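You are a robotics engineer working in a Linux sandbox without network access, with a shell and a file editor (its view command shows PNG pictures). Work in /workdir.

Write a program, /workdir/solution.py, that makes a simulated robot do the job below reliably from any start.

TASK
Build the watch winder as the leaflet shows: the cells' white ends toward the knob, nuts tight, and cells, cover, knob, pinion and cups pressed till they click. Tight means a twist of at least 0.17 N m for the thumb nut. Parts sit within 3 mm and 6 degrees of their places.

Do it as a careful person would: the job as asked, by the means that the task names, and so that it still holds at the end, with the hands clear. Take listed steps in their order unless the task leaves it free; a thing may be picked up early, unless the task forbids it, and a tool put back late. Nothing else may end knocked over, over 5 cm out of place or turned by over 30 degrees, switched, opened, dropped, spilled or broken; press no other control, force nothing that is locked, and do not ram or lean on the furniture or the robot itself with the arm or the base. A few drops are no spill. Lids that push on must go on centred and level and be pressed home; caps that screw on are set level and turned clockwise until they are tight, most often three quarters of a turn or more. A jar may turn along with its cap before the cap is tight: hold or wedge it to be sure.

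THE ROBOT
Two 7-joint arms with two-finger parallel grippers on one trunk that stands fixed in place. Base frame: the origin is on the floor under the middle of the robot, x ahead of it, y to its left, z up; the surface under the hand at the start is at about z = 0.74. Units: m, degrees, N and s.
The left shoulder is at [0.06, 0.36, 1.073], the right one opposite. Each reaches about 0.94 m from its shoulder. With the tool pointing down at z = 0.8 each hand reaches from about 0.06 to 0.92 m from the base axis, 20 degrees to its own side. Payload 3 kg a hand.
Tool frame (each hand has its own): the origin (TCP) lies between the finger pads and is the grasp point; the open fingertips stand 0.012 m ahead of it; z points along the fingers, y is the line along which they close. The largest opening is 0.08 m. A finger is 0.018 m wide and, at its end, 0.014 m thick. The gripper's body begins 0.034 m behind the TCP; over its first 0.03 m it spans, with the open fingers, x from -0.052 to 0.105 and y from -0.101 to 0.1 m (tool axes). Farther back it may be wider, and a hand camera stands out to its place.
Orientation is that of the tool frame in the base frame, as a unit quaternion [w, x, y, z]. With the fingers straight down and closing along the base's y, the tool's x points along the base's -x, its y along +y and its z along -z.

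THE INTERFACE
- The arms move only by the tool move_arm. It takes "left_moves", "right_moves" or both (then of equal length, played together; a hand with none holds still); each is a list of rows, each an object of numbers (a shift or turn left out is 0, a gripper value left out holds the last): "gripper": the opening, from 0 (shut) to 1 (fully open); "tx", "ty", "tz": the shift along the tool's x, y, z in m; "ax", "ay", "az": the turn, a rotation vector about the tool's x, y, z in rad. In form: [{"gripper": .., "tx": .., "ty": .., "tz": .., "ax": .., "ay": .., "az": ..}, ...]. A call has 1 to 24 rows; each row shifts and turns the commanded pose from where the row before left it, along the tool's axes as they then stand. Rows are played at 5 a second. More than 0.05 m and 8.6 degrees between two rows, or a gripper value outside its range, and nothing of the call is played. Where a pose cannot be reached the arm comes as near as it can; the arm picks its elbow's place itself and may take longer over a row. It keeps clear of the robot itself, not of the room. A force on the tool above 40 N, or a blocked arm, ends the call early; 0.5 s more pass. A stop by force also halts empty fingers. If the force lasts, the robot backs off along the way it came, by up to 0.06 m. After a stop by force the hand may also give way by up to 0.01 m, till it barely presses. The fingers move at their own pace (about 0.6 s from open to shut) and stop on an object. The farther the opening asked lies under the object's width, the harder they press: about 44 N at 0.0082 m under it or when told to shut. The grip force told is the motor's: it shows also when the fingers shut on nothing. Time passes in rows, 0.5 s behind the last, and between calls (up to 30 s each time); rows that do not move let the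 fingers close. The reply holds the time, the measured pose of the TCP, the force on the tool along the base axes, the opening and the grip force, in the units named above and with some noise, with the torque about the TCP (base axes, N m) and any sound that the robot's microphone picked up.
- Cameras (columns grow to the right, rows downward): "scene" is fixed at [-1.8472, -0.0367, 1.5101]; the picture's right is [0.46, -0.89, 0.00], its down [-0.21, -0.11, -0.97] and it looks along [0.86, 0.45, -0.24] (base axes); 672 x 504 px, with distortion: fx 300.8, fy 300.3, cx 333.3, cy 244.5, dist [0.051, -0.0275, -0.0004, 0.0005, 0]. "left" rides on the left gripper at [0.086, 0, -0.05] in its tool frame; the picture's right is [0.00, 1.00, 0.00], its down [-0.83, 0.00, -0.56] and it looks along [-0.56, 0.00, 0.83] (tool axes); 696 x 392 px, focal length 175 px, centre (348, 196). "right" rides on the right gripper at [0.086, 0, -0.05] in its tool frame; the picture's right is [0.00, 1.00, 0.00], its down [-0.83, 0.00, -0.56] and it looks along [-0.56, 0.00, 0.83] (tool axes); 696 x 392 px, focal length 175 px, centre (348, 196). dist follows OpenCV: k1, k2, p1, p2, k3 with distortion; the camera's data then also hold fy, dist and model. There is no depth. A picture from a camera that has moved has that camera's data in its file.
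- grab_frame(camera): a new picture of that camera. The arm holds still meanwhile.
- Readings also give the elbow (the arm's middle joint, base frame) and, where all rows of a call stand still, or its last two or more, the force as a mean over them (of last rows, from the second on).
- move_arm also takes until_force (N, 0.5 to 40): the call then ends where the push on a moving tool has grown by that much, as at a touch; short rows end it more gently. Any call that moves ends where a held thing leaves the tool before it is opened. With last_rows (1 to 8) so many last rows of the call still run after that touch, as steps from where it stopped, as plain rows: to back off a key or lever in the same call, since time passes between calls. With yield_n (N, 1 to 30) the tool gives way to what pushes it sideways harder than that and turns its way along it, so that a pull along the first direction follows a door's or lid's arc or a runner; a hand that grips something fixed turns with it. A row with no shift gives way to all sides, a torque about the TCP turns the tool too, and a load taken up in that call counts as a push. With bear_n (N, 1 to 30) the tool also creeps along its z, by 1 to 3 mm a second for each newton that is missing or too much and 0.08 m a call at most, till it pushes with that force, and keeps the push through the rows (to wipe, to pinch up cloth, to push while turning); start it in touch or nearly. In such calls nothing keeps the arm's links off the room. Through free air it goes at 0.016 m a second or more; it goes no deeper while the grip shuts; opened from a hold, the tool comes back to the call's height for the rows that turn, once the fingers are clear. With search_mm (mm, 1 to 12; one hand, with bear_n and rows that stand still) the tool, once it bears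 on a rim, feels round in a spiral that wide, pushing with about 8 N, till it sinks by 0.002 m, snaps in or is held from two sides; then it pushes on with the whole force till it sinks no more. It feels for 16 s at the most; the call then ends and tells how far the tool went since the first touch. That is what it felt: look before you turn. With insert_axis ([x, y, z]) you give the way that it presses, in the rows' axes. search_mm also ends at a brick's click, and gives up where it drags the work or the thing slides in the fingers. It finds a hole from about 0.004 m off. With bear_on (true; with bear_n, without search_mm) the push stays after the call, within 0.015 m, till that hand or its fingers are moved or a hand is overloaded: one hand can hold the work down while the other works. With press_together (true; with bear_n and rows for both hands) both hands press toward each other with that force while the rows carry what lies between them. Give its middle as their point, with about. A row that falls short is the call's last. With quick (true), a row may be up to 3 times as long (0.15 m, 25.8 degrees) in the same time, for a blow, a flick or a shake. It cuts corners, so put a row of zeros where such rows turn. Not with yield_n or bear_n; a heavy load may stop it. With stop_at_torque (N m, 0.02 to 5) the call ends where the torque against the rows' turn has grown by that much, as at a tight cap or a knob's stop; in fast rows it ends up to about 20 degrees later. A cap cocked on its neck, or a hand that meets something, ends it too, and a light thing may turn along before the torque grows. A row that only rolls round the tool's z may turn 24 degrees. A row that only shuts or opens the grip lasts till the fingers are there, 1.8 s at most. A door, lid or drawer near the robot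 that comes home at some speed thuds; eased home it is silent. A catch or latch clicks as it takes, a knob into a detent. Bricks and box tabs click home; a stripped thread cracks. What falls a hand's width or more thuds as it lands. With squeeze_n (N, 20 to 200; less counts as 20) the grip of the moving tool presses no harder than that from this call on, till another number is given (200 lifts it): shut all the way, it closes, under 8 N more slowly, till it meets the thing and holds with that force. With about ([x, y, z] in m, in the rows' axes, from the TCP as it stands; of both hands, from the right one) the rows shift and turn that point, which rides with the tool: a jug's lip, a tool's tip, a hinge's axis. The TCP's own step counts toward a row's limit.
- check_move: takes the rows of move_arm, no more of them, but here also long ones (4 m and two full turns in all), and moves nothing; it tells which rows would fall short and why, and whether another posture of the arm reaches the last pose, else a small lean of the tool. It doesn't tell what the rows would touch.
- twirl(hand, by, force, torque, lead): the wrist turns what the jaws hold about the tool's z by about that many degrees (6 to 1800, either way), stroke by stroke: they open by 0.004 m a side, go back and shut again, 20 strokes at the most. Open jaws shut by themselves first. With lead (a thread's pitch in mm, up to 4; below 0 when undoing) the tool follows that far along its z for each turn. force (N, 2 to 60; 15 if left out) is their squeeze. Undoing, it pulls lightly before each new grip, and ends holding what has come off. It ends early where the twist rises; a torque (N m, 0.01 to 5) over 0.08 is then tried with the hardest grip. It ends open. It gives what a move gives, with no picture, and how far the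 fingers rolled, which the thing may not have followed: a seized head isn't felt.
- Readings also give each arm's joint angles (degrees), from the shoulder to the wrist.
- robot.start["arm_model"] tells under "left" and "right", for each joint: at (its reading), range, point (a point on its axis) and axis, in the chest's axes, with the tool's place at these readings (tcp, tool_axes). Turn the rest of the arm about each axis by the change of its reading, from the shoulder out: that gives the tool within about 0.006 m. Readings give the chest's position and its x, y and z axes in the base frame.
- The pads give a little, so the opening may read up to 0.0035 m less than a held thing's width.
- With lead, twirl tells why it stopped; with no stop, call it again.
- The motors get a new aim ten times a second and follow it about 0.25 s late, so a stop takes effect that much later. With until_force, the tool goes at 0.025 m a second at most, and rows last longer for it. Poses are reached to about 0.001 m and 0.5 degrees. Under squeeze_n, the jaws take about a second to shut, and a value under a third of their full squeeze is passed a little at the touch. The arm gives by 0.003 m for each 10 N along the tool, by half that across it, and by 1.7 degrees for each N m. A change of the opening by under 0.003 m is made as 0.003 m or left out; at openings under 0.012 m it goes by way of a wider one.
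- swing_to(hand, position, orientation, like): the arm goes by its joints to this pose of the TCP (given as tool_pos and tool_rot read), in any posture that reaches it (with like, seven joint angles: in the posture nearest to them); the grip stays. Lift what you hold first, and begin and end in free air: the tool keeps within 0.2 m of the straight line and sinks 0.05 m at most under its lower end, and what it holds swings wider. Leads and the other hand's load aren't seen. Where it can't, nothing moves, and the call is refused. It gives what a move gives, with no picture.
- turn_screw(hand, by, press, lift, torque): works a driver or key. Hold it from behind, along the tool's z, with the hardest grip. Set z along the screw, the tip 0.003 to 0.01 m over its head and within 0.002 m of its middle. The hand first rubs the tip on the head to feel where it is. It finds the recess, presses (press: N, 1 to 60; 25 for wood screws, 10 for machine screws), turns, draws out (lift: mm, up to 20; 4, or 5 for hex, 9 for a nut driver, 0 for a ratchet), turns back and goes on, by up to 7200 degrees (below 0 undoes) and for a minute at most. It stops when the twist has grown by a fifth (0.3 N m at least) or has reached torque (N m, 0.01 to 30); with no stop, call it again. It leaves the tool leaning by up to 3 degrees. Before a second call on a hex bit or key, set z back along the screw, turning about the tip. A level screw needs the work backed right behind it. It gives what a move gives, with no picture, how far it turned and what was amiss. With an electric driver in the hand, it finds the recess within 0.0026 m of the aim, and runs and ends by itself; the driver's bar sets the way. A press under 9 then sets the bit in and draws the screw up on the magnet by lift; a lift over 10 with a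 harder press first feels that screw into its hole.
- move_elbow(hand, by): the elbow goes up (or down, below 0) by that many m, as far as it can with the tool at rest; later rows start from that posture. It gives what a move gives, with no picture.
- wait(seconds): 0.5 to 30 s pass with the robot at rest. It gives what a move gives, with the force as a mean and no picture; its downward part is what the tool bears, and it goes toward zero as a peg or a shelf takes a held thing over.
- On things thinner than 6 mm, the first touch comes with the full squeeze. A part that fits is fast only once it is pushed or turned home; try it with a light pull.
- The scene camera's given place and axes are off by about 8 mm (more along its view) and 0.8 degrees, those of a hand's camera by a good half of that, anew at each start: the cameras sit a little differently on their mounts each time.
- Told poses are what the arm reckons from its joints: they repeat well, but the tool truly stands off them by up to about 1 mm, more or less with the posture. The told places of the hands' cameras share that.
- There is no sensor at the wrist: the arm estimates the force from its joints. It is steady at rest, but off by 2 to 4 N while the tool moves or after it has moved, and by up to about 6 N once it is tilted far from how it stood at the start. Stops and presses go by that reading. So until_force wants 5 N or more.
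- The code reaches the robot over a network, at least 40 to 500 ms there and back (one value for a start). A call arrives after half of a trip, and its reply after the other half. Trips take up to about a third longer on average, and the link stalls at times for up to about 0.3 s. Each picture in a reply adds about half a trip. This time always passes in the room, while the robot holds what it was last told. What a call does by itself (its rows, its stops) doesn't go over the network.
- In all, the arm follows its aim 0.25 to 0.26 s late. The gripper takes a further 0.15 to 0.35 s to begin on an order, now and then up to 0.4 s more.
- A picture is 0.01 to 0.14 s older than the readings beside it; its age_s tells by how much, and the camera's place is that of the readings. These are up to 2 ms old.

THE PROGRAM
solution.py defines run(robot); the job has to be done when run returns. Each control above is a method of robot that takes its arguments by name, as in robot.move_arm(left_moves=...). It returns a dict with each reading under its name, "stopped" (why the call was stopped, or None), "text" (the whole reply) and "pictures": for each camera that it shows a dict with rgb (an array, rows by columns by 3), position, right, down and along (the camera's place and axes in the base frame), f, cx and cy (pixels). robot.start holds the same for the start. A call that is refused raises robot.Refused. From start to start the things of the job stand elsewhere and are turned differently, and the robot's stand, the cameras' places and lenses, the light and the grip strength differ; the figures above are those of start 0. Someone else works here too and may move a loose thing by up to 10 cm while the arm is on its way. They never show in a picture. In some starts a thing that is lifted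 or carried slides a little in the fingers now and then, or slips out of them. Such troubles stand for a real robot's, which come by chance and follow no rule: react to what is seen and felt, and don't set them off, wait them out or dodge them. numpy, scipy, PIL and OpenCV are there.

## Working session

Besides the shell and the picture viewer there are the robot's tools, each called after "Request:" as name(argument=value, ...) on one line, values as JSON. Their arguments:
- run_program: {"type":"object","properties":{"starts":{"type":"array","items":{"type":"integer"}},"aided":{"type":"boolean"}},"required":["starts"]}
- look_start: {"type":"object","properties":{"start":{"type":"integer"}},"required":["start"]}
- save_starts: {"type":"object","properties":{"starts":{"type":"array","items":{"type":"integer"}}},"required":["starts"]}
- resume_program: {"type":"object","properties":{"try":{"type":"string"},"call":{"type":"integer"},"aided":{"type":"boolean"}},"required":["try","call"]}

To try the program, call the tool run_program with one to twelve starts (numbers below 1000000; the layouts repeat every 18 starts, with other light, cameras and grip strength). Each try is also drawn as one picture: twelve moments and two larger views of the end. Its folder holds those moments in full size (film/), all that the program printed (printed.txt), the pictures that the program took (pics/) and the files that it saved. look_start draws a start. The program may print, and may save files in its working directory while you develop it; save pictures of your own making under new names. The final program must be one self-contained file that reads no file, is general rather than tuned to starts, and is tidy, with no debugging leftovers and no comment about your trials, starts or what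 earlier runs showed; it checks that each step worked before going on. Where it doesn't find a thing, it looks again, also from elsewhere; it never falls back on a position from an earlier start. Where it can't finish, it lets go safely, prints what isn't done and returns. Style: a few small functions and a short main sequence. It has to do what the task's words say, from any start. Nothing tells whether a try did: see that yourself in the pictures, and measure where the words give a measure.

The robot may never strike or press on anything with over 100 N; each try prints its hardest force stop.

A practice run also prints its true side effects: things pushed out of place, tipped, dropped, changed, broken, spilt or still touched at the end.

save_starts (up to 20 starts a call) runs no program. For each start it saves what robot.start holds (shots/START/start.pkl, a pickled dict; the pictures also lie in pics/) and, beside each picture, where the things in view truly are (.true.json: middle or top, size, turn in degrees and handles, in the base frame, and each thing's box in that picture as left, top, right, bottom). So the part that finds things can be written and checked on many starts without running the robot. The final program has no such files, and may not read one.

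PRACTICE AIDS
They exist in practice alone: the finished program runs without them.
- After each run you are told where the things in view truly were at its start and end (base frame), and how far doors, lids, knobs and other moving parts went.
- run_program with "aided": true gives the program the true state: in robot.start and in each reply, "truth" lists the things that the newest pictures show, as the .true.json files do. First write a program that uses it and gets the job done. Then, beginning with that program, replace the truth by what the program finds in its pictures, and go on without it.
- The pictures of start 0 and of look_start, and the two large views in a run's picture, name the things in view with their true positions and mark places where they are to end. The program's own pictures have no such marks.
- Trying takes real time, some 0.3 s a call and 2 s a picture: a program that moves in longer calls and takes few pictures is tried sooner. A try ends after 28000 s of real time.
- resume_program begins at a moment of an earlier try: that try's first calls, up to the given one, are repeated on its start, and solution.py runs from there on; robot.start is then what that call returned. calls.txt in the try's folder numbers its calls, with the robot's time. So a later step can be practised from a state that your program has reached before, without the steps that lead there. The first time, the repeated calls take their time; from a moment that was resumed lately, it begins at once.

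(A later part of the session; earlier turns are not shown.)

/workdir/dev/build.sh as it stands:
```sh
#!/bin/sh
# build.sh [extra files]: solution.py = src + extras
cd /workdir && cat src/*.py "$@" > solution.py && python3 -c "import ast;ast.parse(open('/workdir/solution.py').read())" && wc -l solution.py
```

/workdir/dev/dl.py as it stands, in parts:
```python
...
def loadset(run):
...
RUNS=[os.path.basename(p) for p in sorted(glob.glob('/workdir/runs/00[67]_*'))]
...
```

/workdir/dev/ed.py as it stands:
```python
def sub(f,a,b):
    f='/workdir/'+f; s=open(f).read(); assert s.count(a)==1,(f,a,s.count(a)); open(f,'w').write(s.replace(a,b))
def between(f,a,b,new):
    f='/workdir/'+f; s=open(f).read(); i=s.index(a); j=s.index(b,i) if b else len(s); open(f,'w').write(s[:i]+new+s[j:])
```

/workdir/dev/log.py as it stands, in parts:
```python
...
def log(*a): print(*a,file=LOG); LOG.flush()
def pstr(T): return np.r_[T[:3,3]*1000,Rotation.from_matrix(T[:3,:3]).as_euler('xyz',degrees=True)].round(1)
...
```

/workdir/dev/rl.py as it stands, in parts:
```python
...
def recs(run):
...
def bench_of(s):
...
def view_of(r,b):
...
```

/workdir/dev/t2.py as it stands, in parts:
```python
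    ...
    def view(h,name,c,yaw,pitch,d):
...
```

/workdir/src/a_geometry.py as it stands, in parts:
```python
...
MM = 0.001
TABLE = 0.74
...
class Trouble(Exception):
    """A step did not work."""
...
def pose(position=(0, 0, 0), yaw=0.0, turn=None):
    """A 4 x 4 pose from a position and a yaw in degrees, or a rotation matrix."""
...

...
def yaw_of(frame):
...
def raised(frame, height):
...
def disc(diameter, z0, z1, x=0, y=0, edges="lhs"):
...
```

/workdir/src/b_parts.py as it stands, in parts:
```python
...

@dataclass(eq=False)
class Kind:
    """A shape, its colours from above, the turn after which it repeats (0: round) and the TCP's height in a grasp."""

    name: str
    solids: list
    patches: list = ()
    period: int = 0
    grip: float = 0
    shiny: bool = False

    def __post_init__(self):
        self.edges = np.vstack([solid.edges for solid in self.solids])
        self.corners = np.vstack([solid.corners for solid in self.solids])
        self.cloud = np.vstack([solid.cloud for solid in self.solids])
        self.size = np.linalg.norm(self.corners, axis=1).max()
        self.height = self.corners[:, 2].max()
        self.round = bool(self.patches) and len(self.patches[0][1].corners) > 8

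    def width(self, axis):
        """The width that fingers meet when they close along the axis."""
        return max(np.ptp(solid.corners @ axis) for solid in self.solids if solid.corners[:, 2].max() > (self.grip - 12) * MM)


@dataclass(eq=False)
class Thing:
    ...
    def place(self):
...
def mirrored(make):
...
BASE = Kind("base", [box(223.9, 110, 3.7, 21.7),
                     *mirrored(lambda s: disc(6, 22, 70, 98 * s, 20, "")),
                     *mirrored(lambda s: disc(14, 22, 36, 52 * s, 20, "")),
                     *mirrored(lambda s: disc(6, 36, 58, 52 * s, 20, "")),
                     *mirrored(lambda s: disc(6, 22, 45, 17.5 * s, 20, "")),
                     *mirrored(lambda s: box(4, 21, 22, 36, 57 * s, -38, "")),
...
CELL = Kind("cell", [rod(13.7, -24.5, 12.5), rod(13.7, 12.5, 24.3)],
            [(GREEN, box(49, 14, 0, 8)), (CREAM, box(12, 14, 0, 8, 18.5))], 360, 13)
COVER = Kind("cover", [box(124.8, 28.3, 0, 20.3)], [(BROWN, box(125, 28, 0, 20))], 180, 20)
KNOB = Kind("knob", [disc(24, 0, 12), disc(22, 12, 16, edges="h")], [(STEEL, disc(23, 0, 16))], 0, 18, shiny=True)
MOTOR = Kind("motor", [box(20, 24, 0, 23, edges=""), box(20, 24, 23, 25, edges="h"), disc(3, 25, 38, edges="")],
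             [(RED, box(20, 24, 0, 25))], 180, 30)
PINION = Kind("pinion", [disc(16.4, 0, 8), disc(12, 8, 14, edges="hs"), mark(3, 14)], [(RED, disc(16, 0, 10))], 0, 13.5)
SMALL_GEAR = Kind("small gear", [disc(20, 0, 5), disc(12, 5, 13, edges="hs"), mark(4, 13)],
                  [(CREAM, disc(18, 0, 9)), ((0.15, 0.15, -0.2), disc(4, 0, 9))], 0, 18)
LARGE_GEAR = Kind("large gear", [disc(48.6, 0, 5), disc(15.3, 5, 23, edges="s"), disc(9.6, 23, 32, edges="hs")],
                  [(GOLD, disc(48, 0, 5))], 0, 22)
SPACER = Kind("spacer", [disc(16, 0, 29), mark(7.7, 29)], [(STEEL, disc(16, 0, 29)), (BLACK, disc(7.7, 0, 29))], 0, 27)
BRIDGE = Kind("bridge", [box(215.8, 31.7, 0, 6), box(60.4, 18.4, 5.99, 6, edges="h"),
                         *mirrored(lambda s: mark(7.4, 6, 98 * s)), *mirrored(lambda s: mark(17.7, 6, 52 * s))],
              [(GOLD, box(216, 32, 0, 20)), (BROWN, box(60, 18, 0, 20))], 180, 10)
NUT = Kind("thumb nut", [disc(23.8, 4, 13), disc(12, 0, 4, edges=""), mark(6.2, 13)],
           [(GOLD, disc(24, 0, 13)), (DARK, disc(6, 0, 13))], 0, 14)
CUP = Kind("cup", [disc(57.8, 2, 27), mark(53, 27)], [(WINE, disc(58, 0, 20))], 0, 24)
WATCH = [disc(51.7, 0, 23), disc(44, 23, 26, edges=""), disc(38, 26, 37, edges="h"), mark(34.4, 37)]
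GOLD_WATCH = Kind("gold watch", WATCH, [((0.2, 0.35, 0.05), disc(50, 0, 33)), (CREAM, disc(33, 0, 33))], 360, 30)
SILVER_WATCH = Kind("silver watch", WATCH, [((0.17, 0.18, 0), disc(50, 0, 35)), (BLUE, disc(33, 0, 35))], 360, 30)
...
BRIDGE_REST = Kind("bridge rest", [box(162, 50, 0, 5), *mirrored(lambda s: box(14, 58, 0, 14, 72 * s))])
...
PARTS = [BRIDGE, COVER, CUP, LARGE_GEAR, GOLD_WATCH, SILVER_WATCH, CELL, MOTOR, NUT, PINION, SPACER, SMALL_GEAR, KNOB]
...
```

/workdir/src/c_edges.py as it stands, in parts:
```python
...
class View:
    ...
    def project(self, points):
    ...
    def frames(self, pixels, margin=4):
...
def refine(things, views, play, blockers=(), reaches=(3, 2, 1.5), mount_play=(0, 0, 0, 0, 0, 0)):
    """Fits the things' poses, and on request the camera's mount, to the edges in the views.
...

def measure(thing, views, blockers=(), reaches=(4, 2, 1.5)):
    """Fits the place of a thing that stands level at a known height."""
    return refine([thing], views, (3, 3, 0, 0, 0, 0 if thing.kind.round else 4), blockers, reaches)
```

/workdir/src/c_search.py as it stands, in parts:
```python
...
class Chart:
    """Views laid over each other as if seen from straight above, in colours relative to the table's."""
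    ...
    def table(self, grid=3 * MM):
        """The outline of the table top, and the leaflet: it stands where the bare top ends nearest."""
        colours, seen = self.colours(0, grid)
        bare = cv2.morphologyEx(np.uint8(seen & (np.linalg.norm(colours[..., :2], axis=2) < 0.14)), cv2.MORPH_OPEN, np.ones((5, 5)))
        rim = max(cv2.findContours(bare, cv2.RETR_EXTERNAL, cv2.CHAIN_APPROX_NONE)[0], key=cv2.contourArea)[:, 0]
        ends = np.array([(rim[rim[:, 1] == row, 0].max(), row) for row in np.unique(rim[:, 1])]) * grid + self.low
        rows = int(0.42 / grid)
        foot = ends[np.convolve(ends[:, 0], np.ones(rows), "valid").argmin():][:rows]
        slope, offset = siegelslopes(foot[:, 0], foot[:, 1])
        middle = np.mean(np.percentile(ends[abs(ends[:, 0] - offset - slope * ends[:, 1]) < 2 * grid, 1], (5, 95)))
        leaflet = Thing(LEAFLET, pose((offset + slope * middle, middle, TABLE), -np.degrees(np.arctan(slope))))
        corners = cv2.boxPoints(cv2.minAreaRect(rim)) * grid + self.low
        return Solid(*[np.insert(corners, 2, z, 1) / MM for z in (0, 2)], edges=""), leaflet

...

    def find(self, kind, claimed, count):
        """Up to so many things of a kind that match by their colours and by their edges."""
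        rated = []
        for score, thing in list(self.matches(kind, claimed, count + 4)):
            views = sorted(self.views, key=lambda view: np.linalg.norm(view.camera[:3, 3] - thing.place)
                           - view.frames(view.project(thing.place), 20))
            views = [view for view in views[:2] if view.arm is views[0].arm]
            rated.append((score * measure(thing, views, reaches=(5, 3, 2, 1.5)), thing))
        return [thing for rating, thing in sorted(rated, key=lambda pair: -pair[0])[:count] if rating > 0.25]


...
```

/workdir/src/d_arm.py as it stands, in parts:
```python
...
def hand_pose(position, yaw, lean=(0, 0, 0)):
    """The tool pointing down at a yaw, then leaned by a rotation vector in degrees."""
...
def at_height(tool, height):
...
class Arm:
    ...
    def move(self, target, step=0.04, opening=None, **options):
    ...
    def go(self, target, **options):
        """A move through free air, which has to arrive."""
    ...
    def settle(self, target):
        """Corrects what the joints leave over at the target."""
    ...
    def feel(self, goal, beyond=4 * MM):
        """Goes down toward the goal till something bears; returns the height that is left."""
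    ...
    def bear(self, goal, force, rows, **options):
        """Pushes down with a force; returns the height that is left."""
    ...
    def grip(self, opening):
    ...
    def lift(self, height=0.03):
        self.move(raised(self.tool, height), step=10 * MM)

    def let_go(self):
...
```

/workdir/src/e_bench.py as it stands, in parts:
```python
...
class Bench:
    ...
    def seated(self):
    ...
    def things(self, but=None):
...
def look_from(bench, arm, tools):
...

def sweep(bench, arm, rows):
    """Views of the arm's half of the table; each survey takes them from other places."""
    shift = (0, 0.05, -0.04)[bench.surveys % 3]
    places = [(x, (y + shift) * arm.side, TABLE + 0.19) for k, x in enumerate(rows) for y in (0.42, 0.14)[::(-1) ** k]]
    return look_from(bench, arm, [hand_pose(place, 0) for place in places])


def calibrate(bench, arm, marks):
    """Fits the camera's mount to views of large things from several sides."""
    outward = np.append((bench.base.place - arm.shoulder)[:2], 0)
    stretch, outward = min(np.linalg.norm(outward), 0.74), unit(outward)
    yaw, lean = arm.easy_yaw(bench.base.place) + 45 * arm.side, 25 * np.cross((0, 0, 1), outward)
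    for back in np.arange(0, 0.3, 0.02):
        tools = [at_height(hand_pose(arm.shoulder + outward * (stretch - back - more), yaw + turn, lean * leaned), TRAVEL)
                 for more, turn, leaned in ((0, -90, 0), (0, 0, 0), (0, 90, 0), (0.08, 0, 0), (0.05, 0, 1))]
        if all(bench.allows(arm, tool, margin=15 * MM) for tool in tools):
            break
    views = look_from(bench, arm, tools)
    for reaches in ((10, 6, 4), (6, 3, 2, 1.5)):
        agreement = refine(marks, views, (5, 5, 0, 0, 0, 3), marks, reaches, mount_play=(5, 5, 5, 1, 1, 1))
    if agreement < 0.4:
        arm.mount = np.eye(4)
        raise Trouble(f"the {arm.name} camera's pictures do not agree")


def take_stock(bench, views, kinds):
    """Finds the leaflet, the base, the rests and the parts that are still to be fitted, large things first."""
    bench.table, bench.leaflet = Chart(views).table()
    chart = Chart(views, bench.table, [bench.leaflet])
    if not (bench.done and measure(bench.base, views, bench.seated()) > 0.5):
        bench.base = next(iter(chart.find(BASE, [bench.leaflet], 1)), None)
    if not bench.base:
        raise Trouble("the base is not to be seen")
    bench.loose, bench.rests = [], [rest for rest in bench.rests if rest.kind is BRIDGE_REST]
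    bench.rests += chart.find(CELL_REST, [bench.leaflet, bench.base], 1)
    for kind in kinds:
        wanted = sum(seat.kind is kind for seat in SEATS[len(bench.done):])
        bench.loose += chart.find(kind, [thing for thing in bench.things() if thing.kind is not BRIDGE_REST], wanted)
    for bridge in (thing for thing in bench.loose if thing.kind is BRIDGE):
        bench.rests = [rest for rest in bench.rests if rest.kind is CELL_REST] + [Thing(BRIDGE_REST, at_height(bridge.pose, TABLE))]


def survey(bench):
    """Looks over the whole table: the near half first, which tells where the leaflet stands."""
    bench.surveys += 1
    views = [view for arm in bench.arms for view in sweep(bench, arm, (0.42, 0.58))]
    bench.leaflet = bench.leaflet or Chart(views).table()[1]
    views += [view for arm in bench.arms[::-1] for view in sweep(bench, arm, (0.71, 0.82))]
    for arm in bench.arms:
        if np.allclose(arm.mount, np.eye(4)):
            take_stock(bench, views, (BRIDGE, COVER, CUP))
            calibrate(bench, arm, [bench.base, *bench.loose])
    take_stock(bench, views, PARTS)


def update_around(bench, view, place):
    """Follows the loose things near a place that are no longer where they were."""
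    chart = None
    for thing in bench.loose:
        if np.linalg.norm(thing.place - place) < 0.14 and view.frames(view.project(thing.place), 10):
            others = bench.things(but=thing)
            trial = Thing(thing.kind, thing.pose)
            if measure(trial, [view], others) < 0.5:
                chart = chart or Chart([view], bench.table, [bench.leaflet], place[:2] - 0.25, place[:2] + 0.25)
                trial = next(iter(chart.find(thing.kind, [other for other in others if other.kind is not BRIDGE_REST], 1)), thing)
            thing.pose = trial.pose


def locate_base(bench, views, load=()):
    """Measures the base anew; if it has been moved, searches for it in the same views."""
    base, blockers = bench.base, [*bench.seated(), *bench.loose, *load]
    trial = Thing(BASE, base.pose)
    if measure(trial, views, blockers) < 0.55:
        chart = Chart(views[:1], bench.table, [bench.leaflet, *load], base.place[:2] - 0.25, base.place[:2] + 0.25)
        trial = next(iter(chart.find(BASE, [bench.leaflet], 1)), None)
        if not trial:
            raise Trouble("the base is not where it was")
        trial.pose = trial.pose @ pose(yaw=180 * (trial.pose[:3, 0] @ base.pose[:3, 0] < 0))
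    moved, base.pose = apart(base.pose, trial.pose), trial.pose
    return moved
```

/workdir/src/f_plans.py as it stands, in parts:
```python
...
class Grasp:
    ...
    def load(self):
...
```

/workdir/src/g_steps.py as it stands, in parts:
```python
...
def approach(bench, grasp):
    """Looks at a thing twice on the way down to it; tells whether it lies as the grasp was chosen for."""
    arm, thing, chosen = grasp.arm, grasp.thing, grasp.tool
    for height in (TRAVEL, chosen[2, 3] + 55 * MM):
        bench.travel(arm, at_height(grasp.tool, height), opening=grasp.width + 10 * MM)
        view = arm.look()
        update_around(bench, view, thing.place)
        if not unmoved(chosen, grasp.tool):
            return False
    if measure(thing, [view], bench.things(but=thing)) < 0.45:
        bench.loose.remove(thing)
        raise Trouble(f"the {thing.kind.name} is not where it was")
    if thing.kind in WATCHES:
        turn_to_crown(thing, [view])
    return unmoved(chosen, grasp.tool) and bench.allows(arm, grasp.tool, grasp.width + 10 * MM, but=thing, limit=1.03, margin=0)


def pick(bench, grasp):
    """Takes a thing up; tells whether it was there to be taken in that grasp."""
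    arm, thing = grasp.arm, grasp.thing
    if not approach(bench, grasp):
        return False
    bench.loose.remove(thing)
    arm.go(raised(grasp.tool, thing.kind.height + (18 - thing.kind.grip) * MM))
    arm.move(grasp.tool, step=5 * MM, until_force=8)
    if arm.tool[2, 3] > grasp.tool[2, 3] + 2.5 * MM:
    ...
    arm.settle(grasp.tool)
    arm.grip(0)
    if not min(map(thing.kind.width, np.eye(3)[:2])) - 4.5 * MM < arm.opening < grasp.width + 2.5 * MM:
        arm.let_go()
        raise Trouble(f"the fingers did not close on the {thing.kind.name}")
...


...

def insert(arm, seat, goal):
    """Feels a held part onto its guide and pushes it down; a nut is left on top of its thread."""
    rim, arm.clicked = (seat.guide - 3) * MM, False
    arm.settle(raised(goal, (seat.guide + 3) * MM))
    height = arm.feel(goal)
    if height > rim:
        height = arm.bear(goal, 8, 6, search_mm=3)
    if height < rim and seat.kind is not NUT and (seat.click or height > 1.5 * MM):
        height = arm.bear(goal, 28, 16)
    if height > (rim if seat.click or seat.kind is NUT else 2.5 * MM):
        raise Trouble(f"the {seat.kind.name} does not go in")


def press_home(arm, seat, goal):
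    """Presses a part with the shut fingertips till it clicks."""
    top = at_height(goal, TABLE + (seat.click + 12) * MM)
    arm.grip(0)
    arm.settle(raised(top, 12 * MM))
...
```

```bash
cd /workdir/dev; python3 - <<'EOF'
from ed import *
P='src/b_parts.py'
sub(P,'[disc(24, 0, 12), disc(22, 12, 16, edges="h")]','[disc(24, 0, 14, edges="lh"), disc(21.5, 14, 16, edges="h")]')
sub(P,'disc(51.7, 0, 23), disc(44, 23, 26, edges="")','disc(51.7, 0, 23, edges="ls"), disc(46, 23, 25, edges="h")')
sub(P,'return max(np.ptp(solid.corners @ axis) for solid in self.solids if solid.corners[:, 2].max() > (self.grip - 12) * MM)',
 'return np.ptp(np.vstack([s.corners for s in self.solids if s.corners[:, 2].max() > (self.grip - 12) * MM]) @ axis)')
between(P,'@dataclass(eq=False)\nclass Seat',None,'''@dataclass(eq=False)
class Seat:
    """A part's place on the base (mm) and, as heights over that place, where its guide begins and where it first bears."""

    kind: Kind
    place: tuple
    guide: float
    stop: float = 0
    click: float = 0  # where a fingertip presses it till it clicks

    def on(self, base):
        return base @ pose(np.array(self.place) * MM)


SEATS = [*mirrored(lambda s: Seat(CELL, (29 * s, -38, 25), 10, 5.5, 14)),
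         Seat(KNOB, (86, -38, 22), 10, 1.3, 16), Seat(COVER, (0, -38, 22), 15, 1.3, 21),
         Seat(MOTOR, (0, 20, 8), 14), Seat(PINION, (0, 20, 35), 11, 1.3, 14),
         *mirrored(lambda s: Seat(SMALL_GEAR, (17.5 * s, 20, 36), 9.5)),
         *mirrored(lambda s: Seat(LARGE_GEAR, (52 * s, 20, 36), 22.5)),
         *mirrored(lambda s: Seat(SPACER, (98 * s, 20, 22), 47.5)),
         Seat(BRIDGE, (0, 20, 51), 19),
         *mirrored(lambda s: Seat(NUT, (98 * s, 20, 57), 13, 6)),
         *mirrored(lambda s: Seat(CUP, (52 * s, 20, 59), 9, 1.3, 12)),
         Seat(GOLD_WATCH, (-52, 20, 71), 15), Seat(SILVER_WATCH, (52, 20, 71), 15)]
''')
between('src/c_edges.py','def measure(',None,'''def measure(thing, views, blockers=(), reaches=(4, 2, 1.5)):
    """Fits the place of a thing that stands level at a known height; a long one could slip along its edges, so from several starts."""
    start, best = thing.pose, -1.0
    for offset in [(0, 0)] + [(7, 0), (-7, 0), (0, 6), (0, -6), (14, 0), (-14, 0)] * (not thing.kind.round):
        trial = Thing(thing.kind, start @ pose(np.array([*offset, 0]) * MM))
        agreement = refine([trial], views, (3, 3, 0, 0, 0, 0 if thing.kind.round else 4), blockers, reaches)
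        if agreement > best + 0.05:
            thing.pose, best = trial.pose, agreement
        if best > 0.85:
            break
    return best
''')
C='src/c_search.py'
between(C,'        rim = max(cv2.findContours','        foot = ends','''        rim = max(cv2.findContours(bare, cv2.RETR_EXTERNAL, cv2.CHAIN_APPROX_NONE)[0], key=cv2.contourArea)[:, 0]
        bulky, first = cv2.morphologyEx(1 - bare, cv2.MORPH_OPEN, np.ones((55, 55))), int((0.55 - self.low[0]) / grid)
        across = np.arange(rim[:, 1].min() + 20, rim[:, 1].max() - 20)
        ends = np.column_stack([first + bulky[across, first:].argmax(1), across]) * grid + self.low
        rows = int(0.42 / grid)
''')
sub(C,'middle = np.mean(np.percentile(ends[abs(ends[:, 0] - offset - slope * ends[:, 1]) < 2 * grid, 1], (5, 95)))','middle = foot[:, 1].mean()')
sub(C,'def find(self, kind, claimed, count):','def find(self, kind, claimed, count, least=0.25):')
sub(C,'if rating > 0.25]','if rating > least]')
E='src/e_bench.py'
between(E,'def sweep(','def calibrate','''def sweep(bench, arm, rows):
    """Views of the arm's half of the table, leaning back for its near edge; each survey takes them from other places."""
    shift = (0, 0.05, -0.04)[bench.surveys % 3]
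    return look_from(bench, arm, [hand_pose((x, (y + shift) * arm.side, TABLE + 0.19), 0, (0, 15 * (x < 0.5), 0))
                                  for k, x in enumerate(rows) for y in (0.42, 0.14)[::(-1) ** k]])


''')
between(E,'def take_stock','    if not bench.base:','''def take_stock(bench, views, kinds):
    """Finds the base, the rests and the parts that are still to be fitted, large things first."""
    chart = Chart(views, bench.table, [bench.leaflet])
    if not (bench.done and measure(bench.base, views, bench.seated()) > 0.5):
        bench.base = next(iter(chart.find(BASE, [bench.leaflet], 1, least=0.08)), None)
''')
between(E,'def survey','def locate_base','''def survey(bench):
    """Looks over the whole table: the near half first, which tells where the leaflet stands."""
    bench.surveys += 1
    views = [view for arm in bench.arms for view in sweep(bench, arm, (0.4, 0.58))]
    if not bench.done:
        bench.table, bench.leaflet = Chart(views).table()
    views += [view for arm in bench.arms[::-1] for view in sweep(bench, arm, (0.71, 0.82))]
    untried = [arm for arm in bench.arms if np.allclose(arm.mount, np.eye(4))]
    if untried:
        take_stock(bench, views, (BRIDGE, COVER, CUP))
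    for arm in untried:
        calibrate(bench, arm, [bench.base, *bench.loose])
    take_stock(bench, views, PARTS)


def update_around(bench, view, place):
    """Follows the loose things near a place that are no longer where they were."""
    chart = None
    for thing in bench.loose:
        if np.linalg.norm(thing.place - place) < 0.14 and view.frames(view.project(thing.place), 10):
            others, trial = bench.things(but=thing), Thing(thing.kind, thing.pose)
            agreement = measure(trial, [view], others)
            if agreement < 0.5:
                chart = chart or Chart([view], bench.table, [bench.leaflet], place[:2] - 0.25, place[:2] + 0.25)
                for found in chart.find(thing.kind, [other for other in others if other.kind is not BRIDGE_REST], 1):
                    if measure(found, [view], others) > agreement + 0.1:
                        trial, agreement = found, 1
            if agreement > 0.3:
                thing.pose = pose(trial.place, yaw_of(thing.pose if thing.kind.round else trial.pose))


''')
sub('src/d_arm.py','''        self.move(raised(self.tool, height), step=10 * MM)
''','''        target = raised(self.tool, height)
        if not self.move(target, step=10 * MM):
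            self.go(target, step=4 * MM)
''')
G='src/g_steps.py'
sub(G,'bench.things(but=thing)) < 0.45:','bench.things(but=thing)) < 0.35:')
sub(G,'''    bench.loose.remove(thing)
    arm.go(raised(grasp.tool, thing''','''    arm.go(raised(grasp.tool, thing''')
sub(G,'''    arm.grip(0)
    if not min(map''','''    arm.grip(0)
    bench.loose.remove(thing)
    if not min(map''')
between(G,'def insert(','    arm.grip(0)\n    arm.settle(raised(top','''def insert(arm, seat, goal):
    """Feels a held part onto its guide and pushes it down; a nut is left on top of its thread."""
    hung, arm.clicked = (seat.stop + 3) * MM, False
    arm.settle(raised(goal, (seat.guide + 3) * MM))
    height = arm.feel(goal)
    if height > hung:
        height = arm.bear(goal, 8, 6, search_mm=3)
    if height < (seat.guide - 3) * MM and seat.kind is not NUT and (seat.click or height > 1.5 * MM):
        height = arm.bear(goal, 14 if seat.kind.shiny else 28, 14)
    if height > hung:
        raise Trouble(f"the {seat.kind.name} does not go in")


def press_home(arm, seat, goal):
    """Presses a part with the shut fingertips till it clicks."""
    top = at_height(goal, TABLE + (seat.place[2] + seat.click + 12) * MM)
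''')
EOF
cat > q1.py <<'EOF'
from rl import *
for run in ['024_start1','024_start2','024_start5','024_start16']:
    R=recs(run)
    for ns in ([n for n in R if n<20],[n for n in R if n<38]):
        b=bench_of(R[ns[0]]['state']); vs=[view_of(R[n],b) for n in ns]; t,l=Chart(vs).table(); print(run,pstr(l.pose)[[0,1,5]],t.corners[:4,:2].ravel())
    print([(t['centre'],t['yaw']) for r in R.values() for t in r['truth'] if t['name']=='leaflet'][:1])
for run in RUNS:
    arms,V,truth=loadset(run); vs=[v for n,v in V.items() if n.split('_')[1] in('s0','s1','s2','s3')]; t,l=Chart(vs).table()
    old=dict(pickle.load(open(f'lay_{run[9:]}.pkl','rb'))[1])['leaflet']; print(run,pstr(l.pose)[[0,1,5]],pstr(old)[[0,1,5]])
EOF
python3 q1.py
```

```text
024_start1 [549.  328.5   0. ] [ 0.43 -0.65  1.18 -0.66  1.18  0.6   0.44  0.6 ]
024_start1 [549.  328.5   0. ] [ 0.43 -0.65  1.16 -0.66  1.16  0.6   0.44  0.6 ]
[]
024_start2 [868.73 -10.5    4.4 ] [ 0.39 -0.71  1.1  -0.71  1.1   0.55  0.39  0.55]
024_start2 [863.53 -13.5    3.58] [ 0.39 -0.72  1.1  -0.72  1.1   0.55  0.39  0.55]
[([0.955, -0.011, 0.873], -85.0)]
024_start5 [549.  274.5   0. ] [ 0.44 -0.7   1.13 -0.7   1.13  0.55  0.44  0.55]
024_start5 [549.  271.5   0. ] [ 0.44  0.54  0.44 -0.7   1.13 -0.7   1.13  0.54]
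[([0.979, -0.137, 0.873], -86.0)]
024_start16 [716.1  -34.5   -3.27] [ 0.28 -0.65  0.99 -0.66  1.    0.59  0.3   0.6 ]
024_start16 [717.94 -34.5   -2.39] [ 0.29 -0.65  0.99 -0.65  0.99  0.59  0.29  0.59]
[([0.805, -0.032, 0.873], -93.0)]
006_start0 [ 549.  -388.5    0. ] [880.65 -36.     1.94]
006_start1 [549.  328.5   0. ] [918.82 -64.5   -1.23]
006_start2 [864.11 -10.5    4.09] [861.   -19.5    4.97]
006_start3 [ 780.  -175.5    0. ] [ 774.  -166.5    0. ]
006_start4 [549.  223.5   0. ] [ 922.53 -163.5     3.12]
006_start5 [549.  274.5   0. ] [ 886.32 -136.5     4.57]
007_start10 [ 765.  -133.5    0. ] [ 763.66 -154.5     3.01]
007_start11 [800.44 -91.5   -7.13] [798.42 -90.    -8.64]
007_start13 [ 549.  -382.5    0. ] [967.09  -1.5    2.44]
007_start14 [ 549.  -328.5    0. ] [945.12 160.5   -1.05]
007_start17 [ 549.  -451.5    0. ] [ 921.02 -112.5     0.94]
007_start7 [ 549.  -427.5    0. ] [936.76 -43.5   -1.45]
```

```bash
cd /workdir/dev; python3 - <<'EOF'
from ed import *
C='src/c_search.py'
between(C,'        bulky, first =','        rows = int(0.42','''        bulky = cv2.morphologyEx(1 - bare, cv2.MORPH_OPEN, np.ones((55, 55)))
        bulky[:, :int((0.55 - self.low[0]) / grid)] = 0
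        across = np.arange(rim[:, 1].min() + 20, rim[:, 1].max() - 20)
        ends = np.column_stack([(bare * (bulky.cumsum(1) == 0)).cumsum(1).argmax(1)[across], across]) * grid + self.low
''')
EOF
python3 q1.py
```

```text
024_start1 [922.67 -76.5   -2.71] [ 0.43 -0.65  1.18 -0.66  1.18  0.6   0.44  0.6 ]
024_start1 [919.66 -76.5   -2.85] [ 0.43 -0.65  1.16 -0.66  1.16  0.6   0.44  0.6 ]
[]
024_start2 [863.83 -10.5    5.29] [ 0.39 -0.71  1.1  -0.71  1.1   0.55  0.39  0.55]
024_start2 [857.72 -13.5    4.84] [ 0.39 -0.72  1.1  -0.72  1.1   0.55  0.39  0.55]
[([0.955, -0.011, 0.873], -85.0)]
024_start5 [ 878.92 -136.5     4.51] [ 0.44 -0.7   1.13 -0.7   1.13  0.55  0.44  0.55]
024_start5 [ 882.12 -136.5     4.4 ] [ 0.44  0.54  0.44 -0.7   1.13 -0.7   1.13  0.54]
[([0.979, -0.137, 0.873], -86.0)]
024_start16 [711.32 -34.5   -4.09] [ 0.28 -0.65  0.99 -0.66  1.    0.59  0.3   0.6 ]
024_start16 [711.63 -34.5   -4.  ] [ 0.29 -0.65  0.99 -0.65  0.99  0.59  0.29  0.59]
[([0.805, -0.032, 0.873], -93.0)]
006_start0 [882.89 -34.5    1.79] [880.65 -36.     1.94]
006_start1 [923.8  -70.5   -4.22] [918.82 -64.5   -1.23]
006_start2 [858.97 -10.5    5.08] [861.   -19.5    4.97]
006_start3 [ 777.  -175.5    0. ] [ 774.  -166.5    0. ]
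006_start4 [ 918.27 -145.5     2.05] [ 922.53 -163.5     3.12]
006_start5 [ 881.51 -136.5     4.47] [ 886.32 -136.5     4.57]
007_start10 [ 763.97 -133.5     2.51] [ 763.66 -154.5     3.01]
007_start11 [794.03 -91.5   -8.53] [798.42 -90.    -8.64]
007_start13 [966.74   1.5    0.73] [967.09  -1.5    2.44]
007_start14 [951.57 160.5   -1.27] [945.12 160.5   -1.05]
007_start17 [ 921.  -109.5    0. ] [ 921.02 -112.5     0.94]
007_start7 [937.14 -46.5   -2.29] [936.76 -43.5   -1.45]
```

```bash
cd /workdir; dev/build.sh dev/log.py; cat > dev/sm.sh <<'EOF'
#!/bin/bash
# sm.sh RUNNO : troubles and key events of each start of a run
for d in /workdir/runs/$1_*; do echo "== $(basename $d) $(grep '^FIT' $d/log.txt | tail -1)"; grep -E '^FIT|^  !|passed its limit|left the tool|thud|crack|^ drag' $d/log.txt | awk '/^FIT/{f=$2" "$3;next}{print "  ["f"] "$0}' | sed -E 's/ j \[[^]]*\]//; s/stops so far[^|]*\|//; s/\(the readings.*//' | cut -c1-${2:-210}; done
EOF
chmod +x dev/sm.sh
```

```text
1234 solution.py
```

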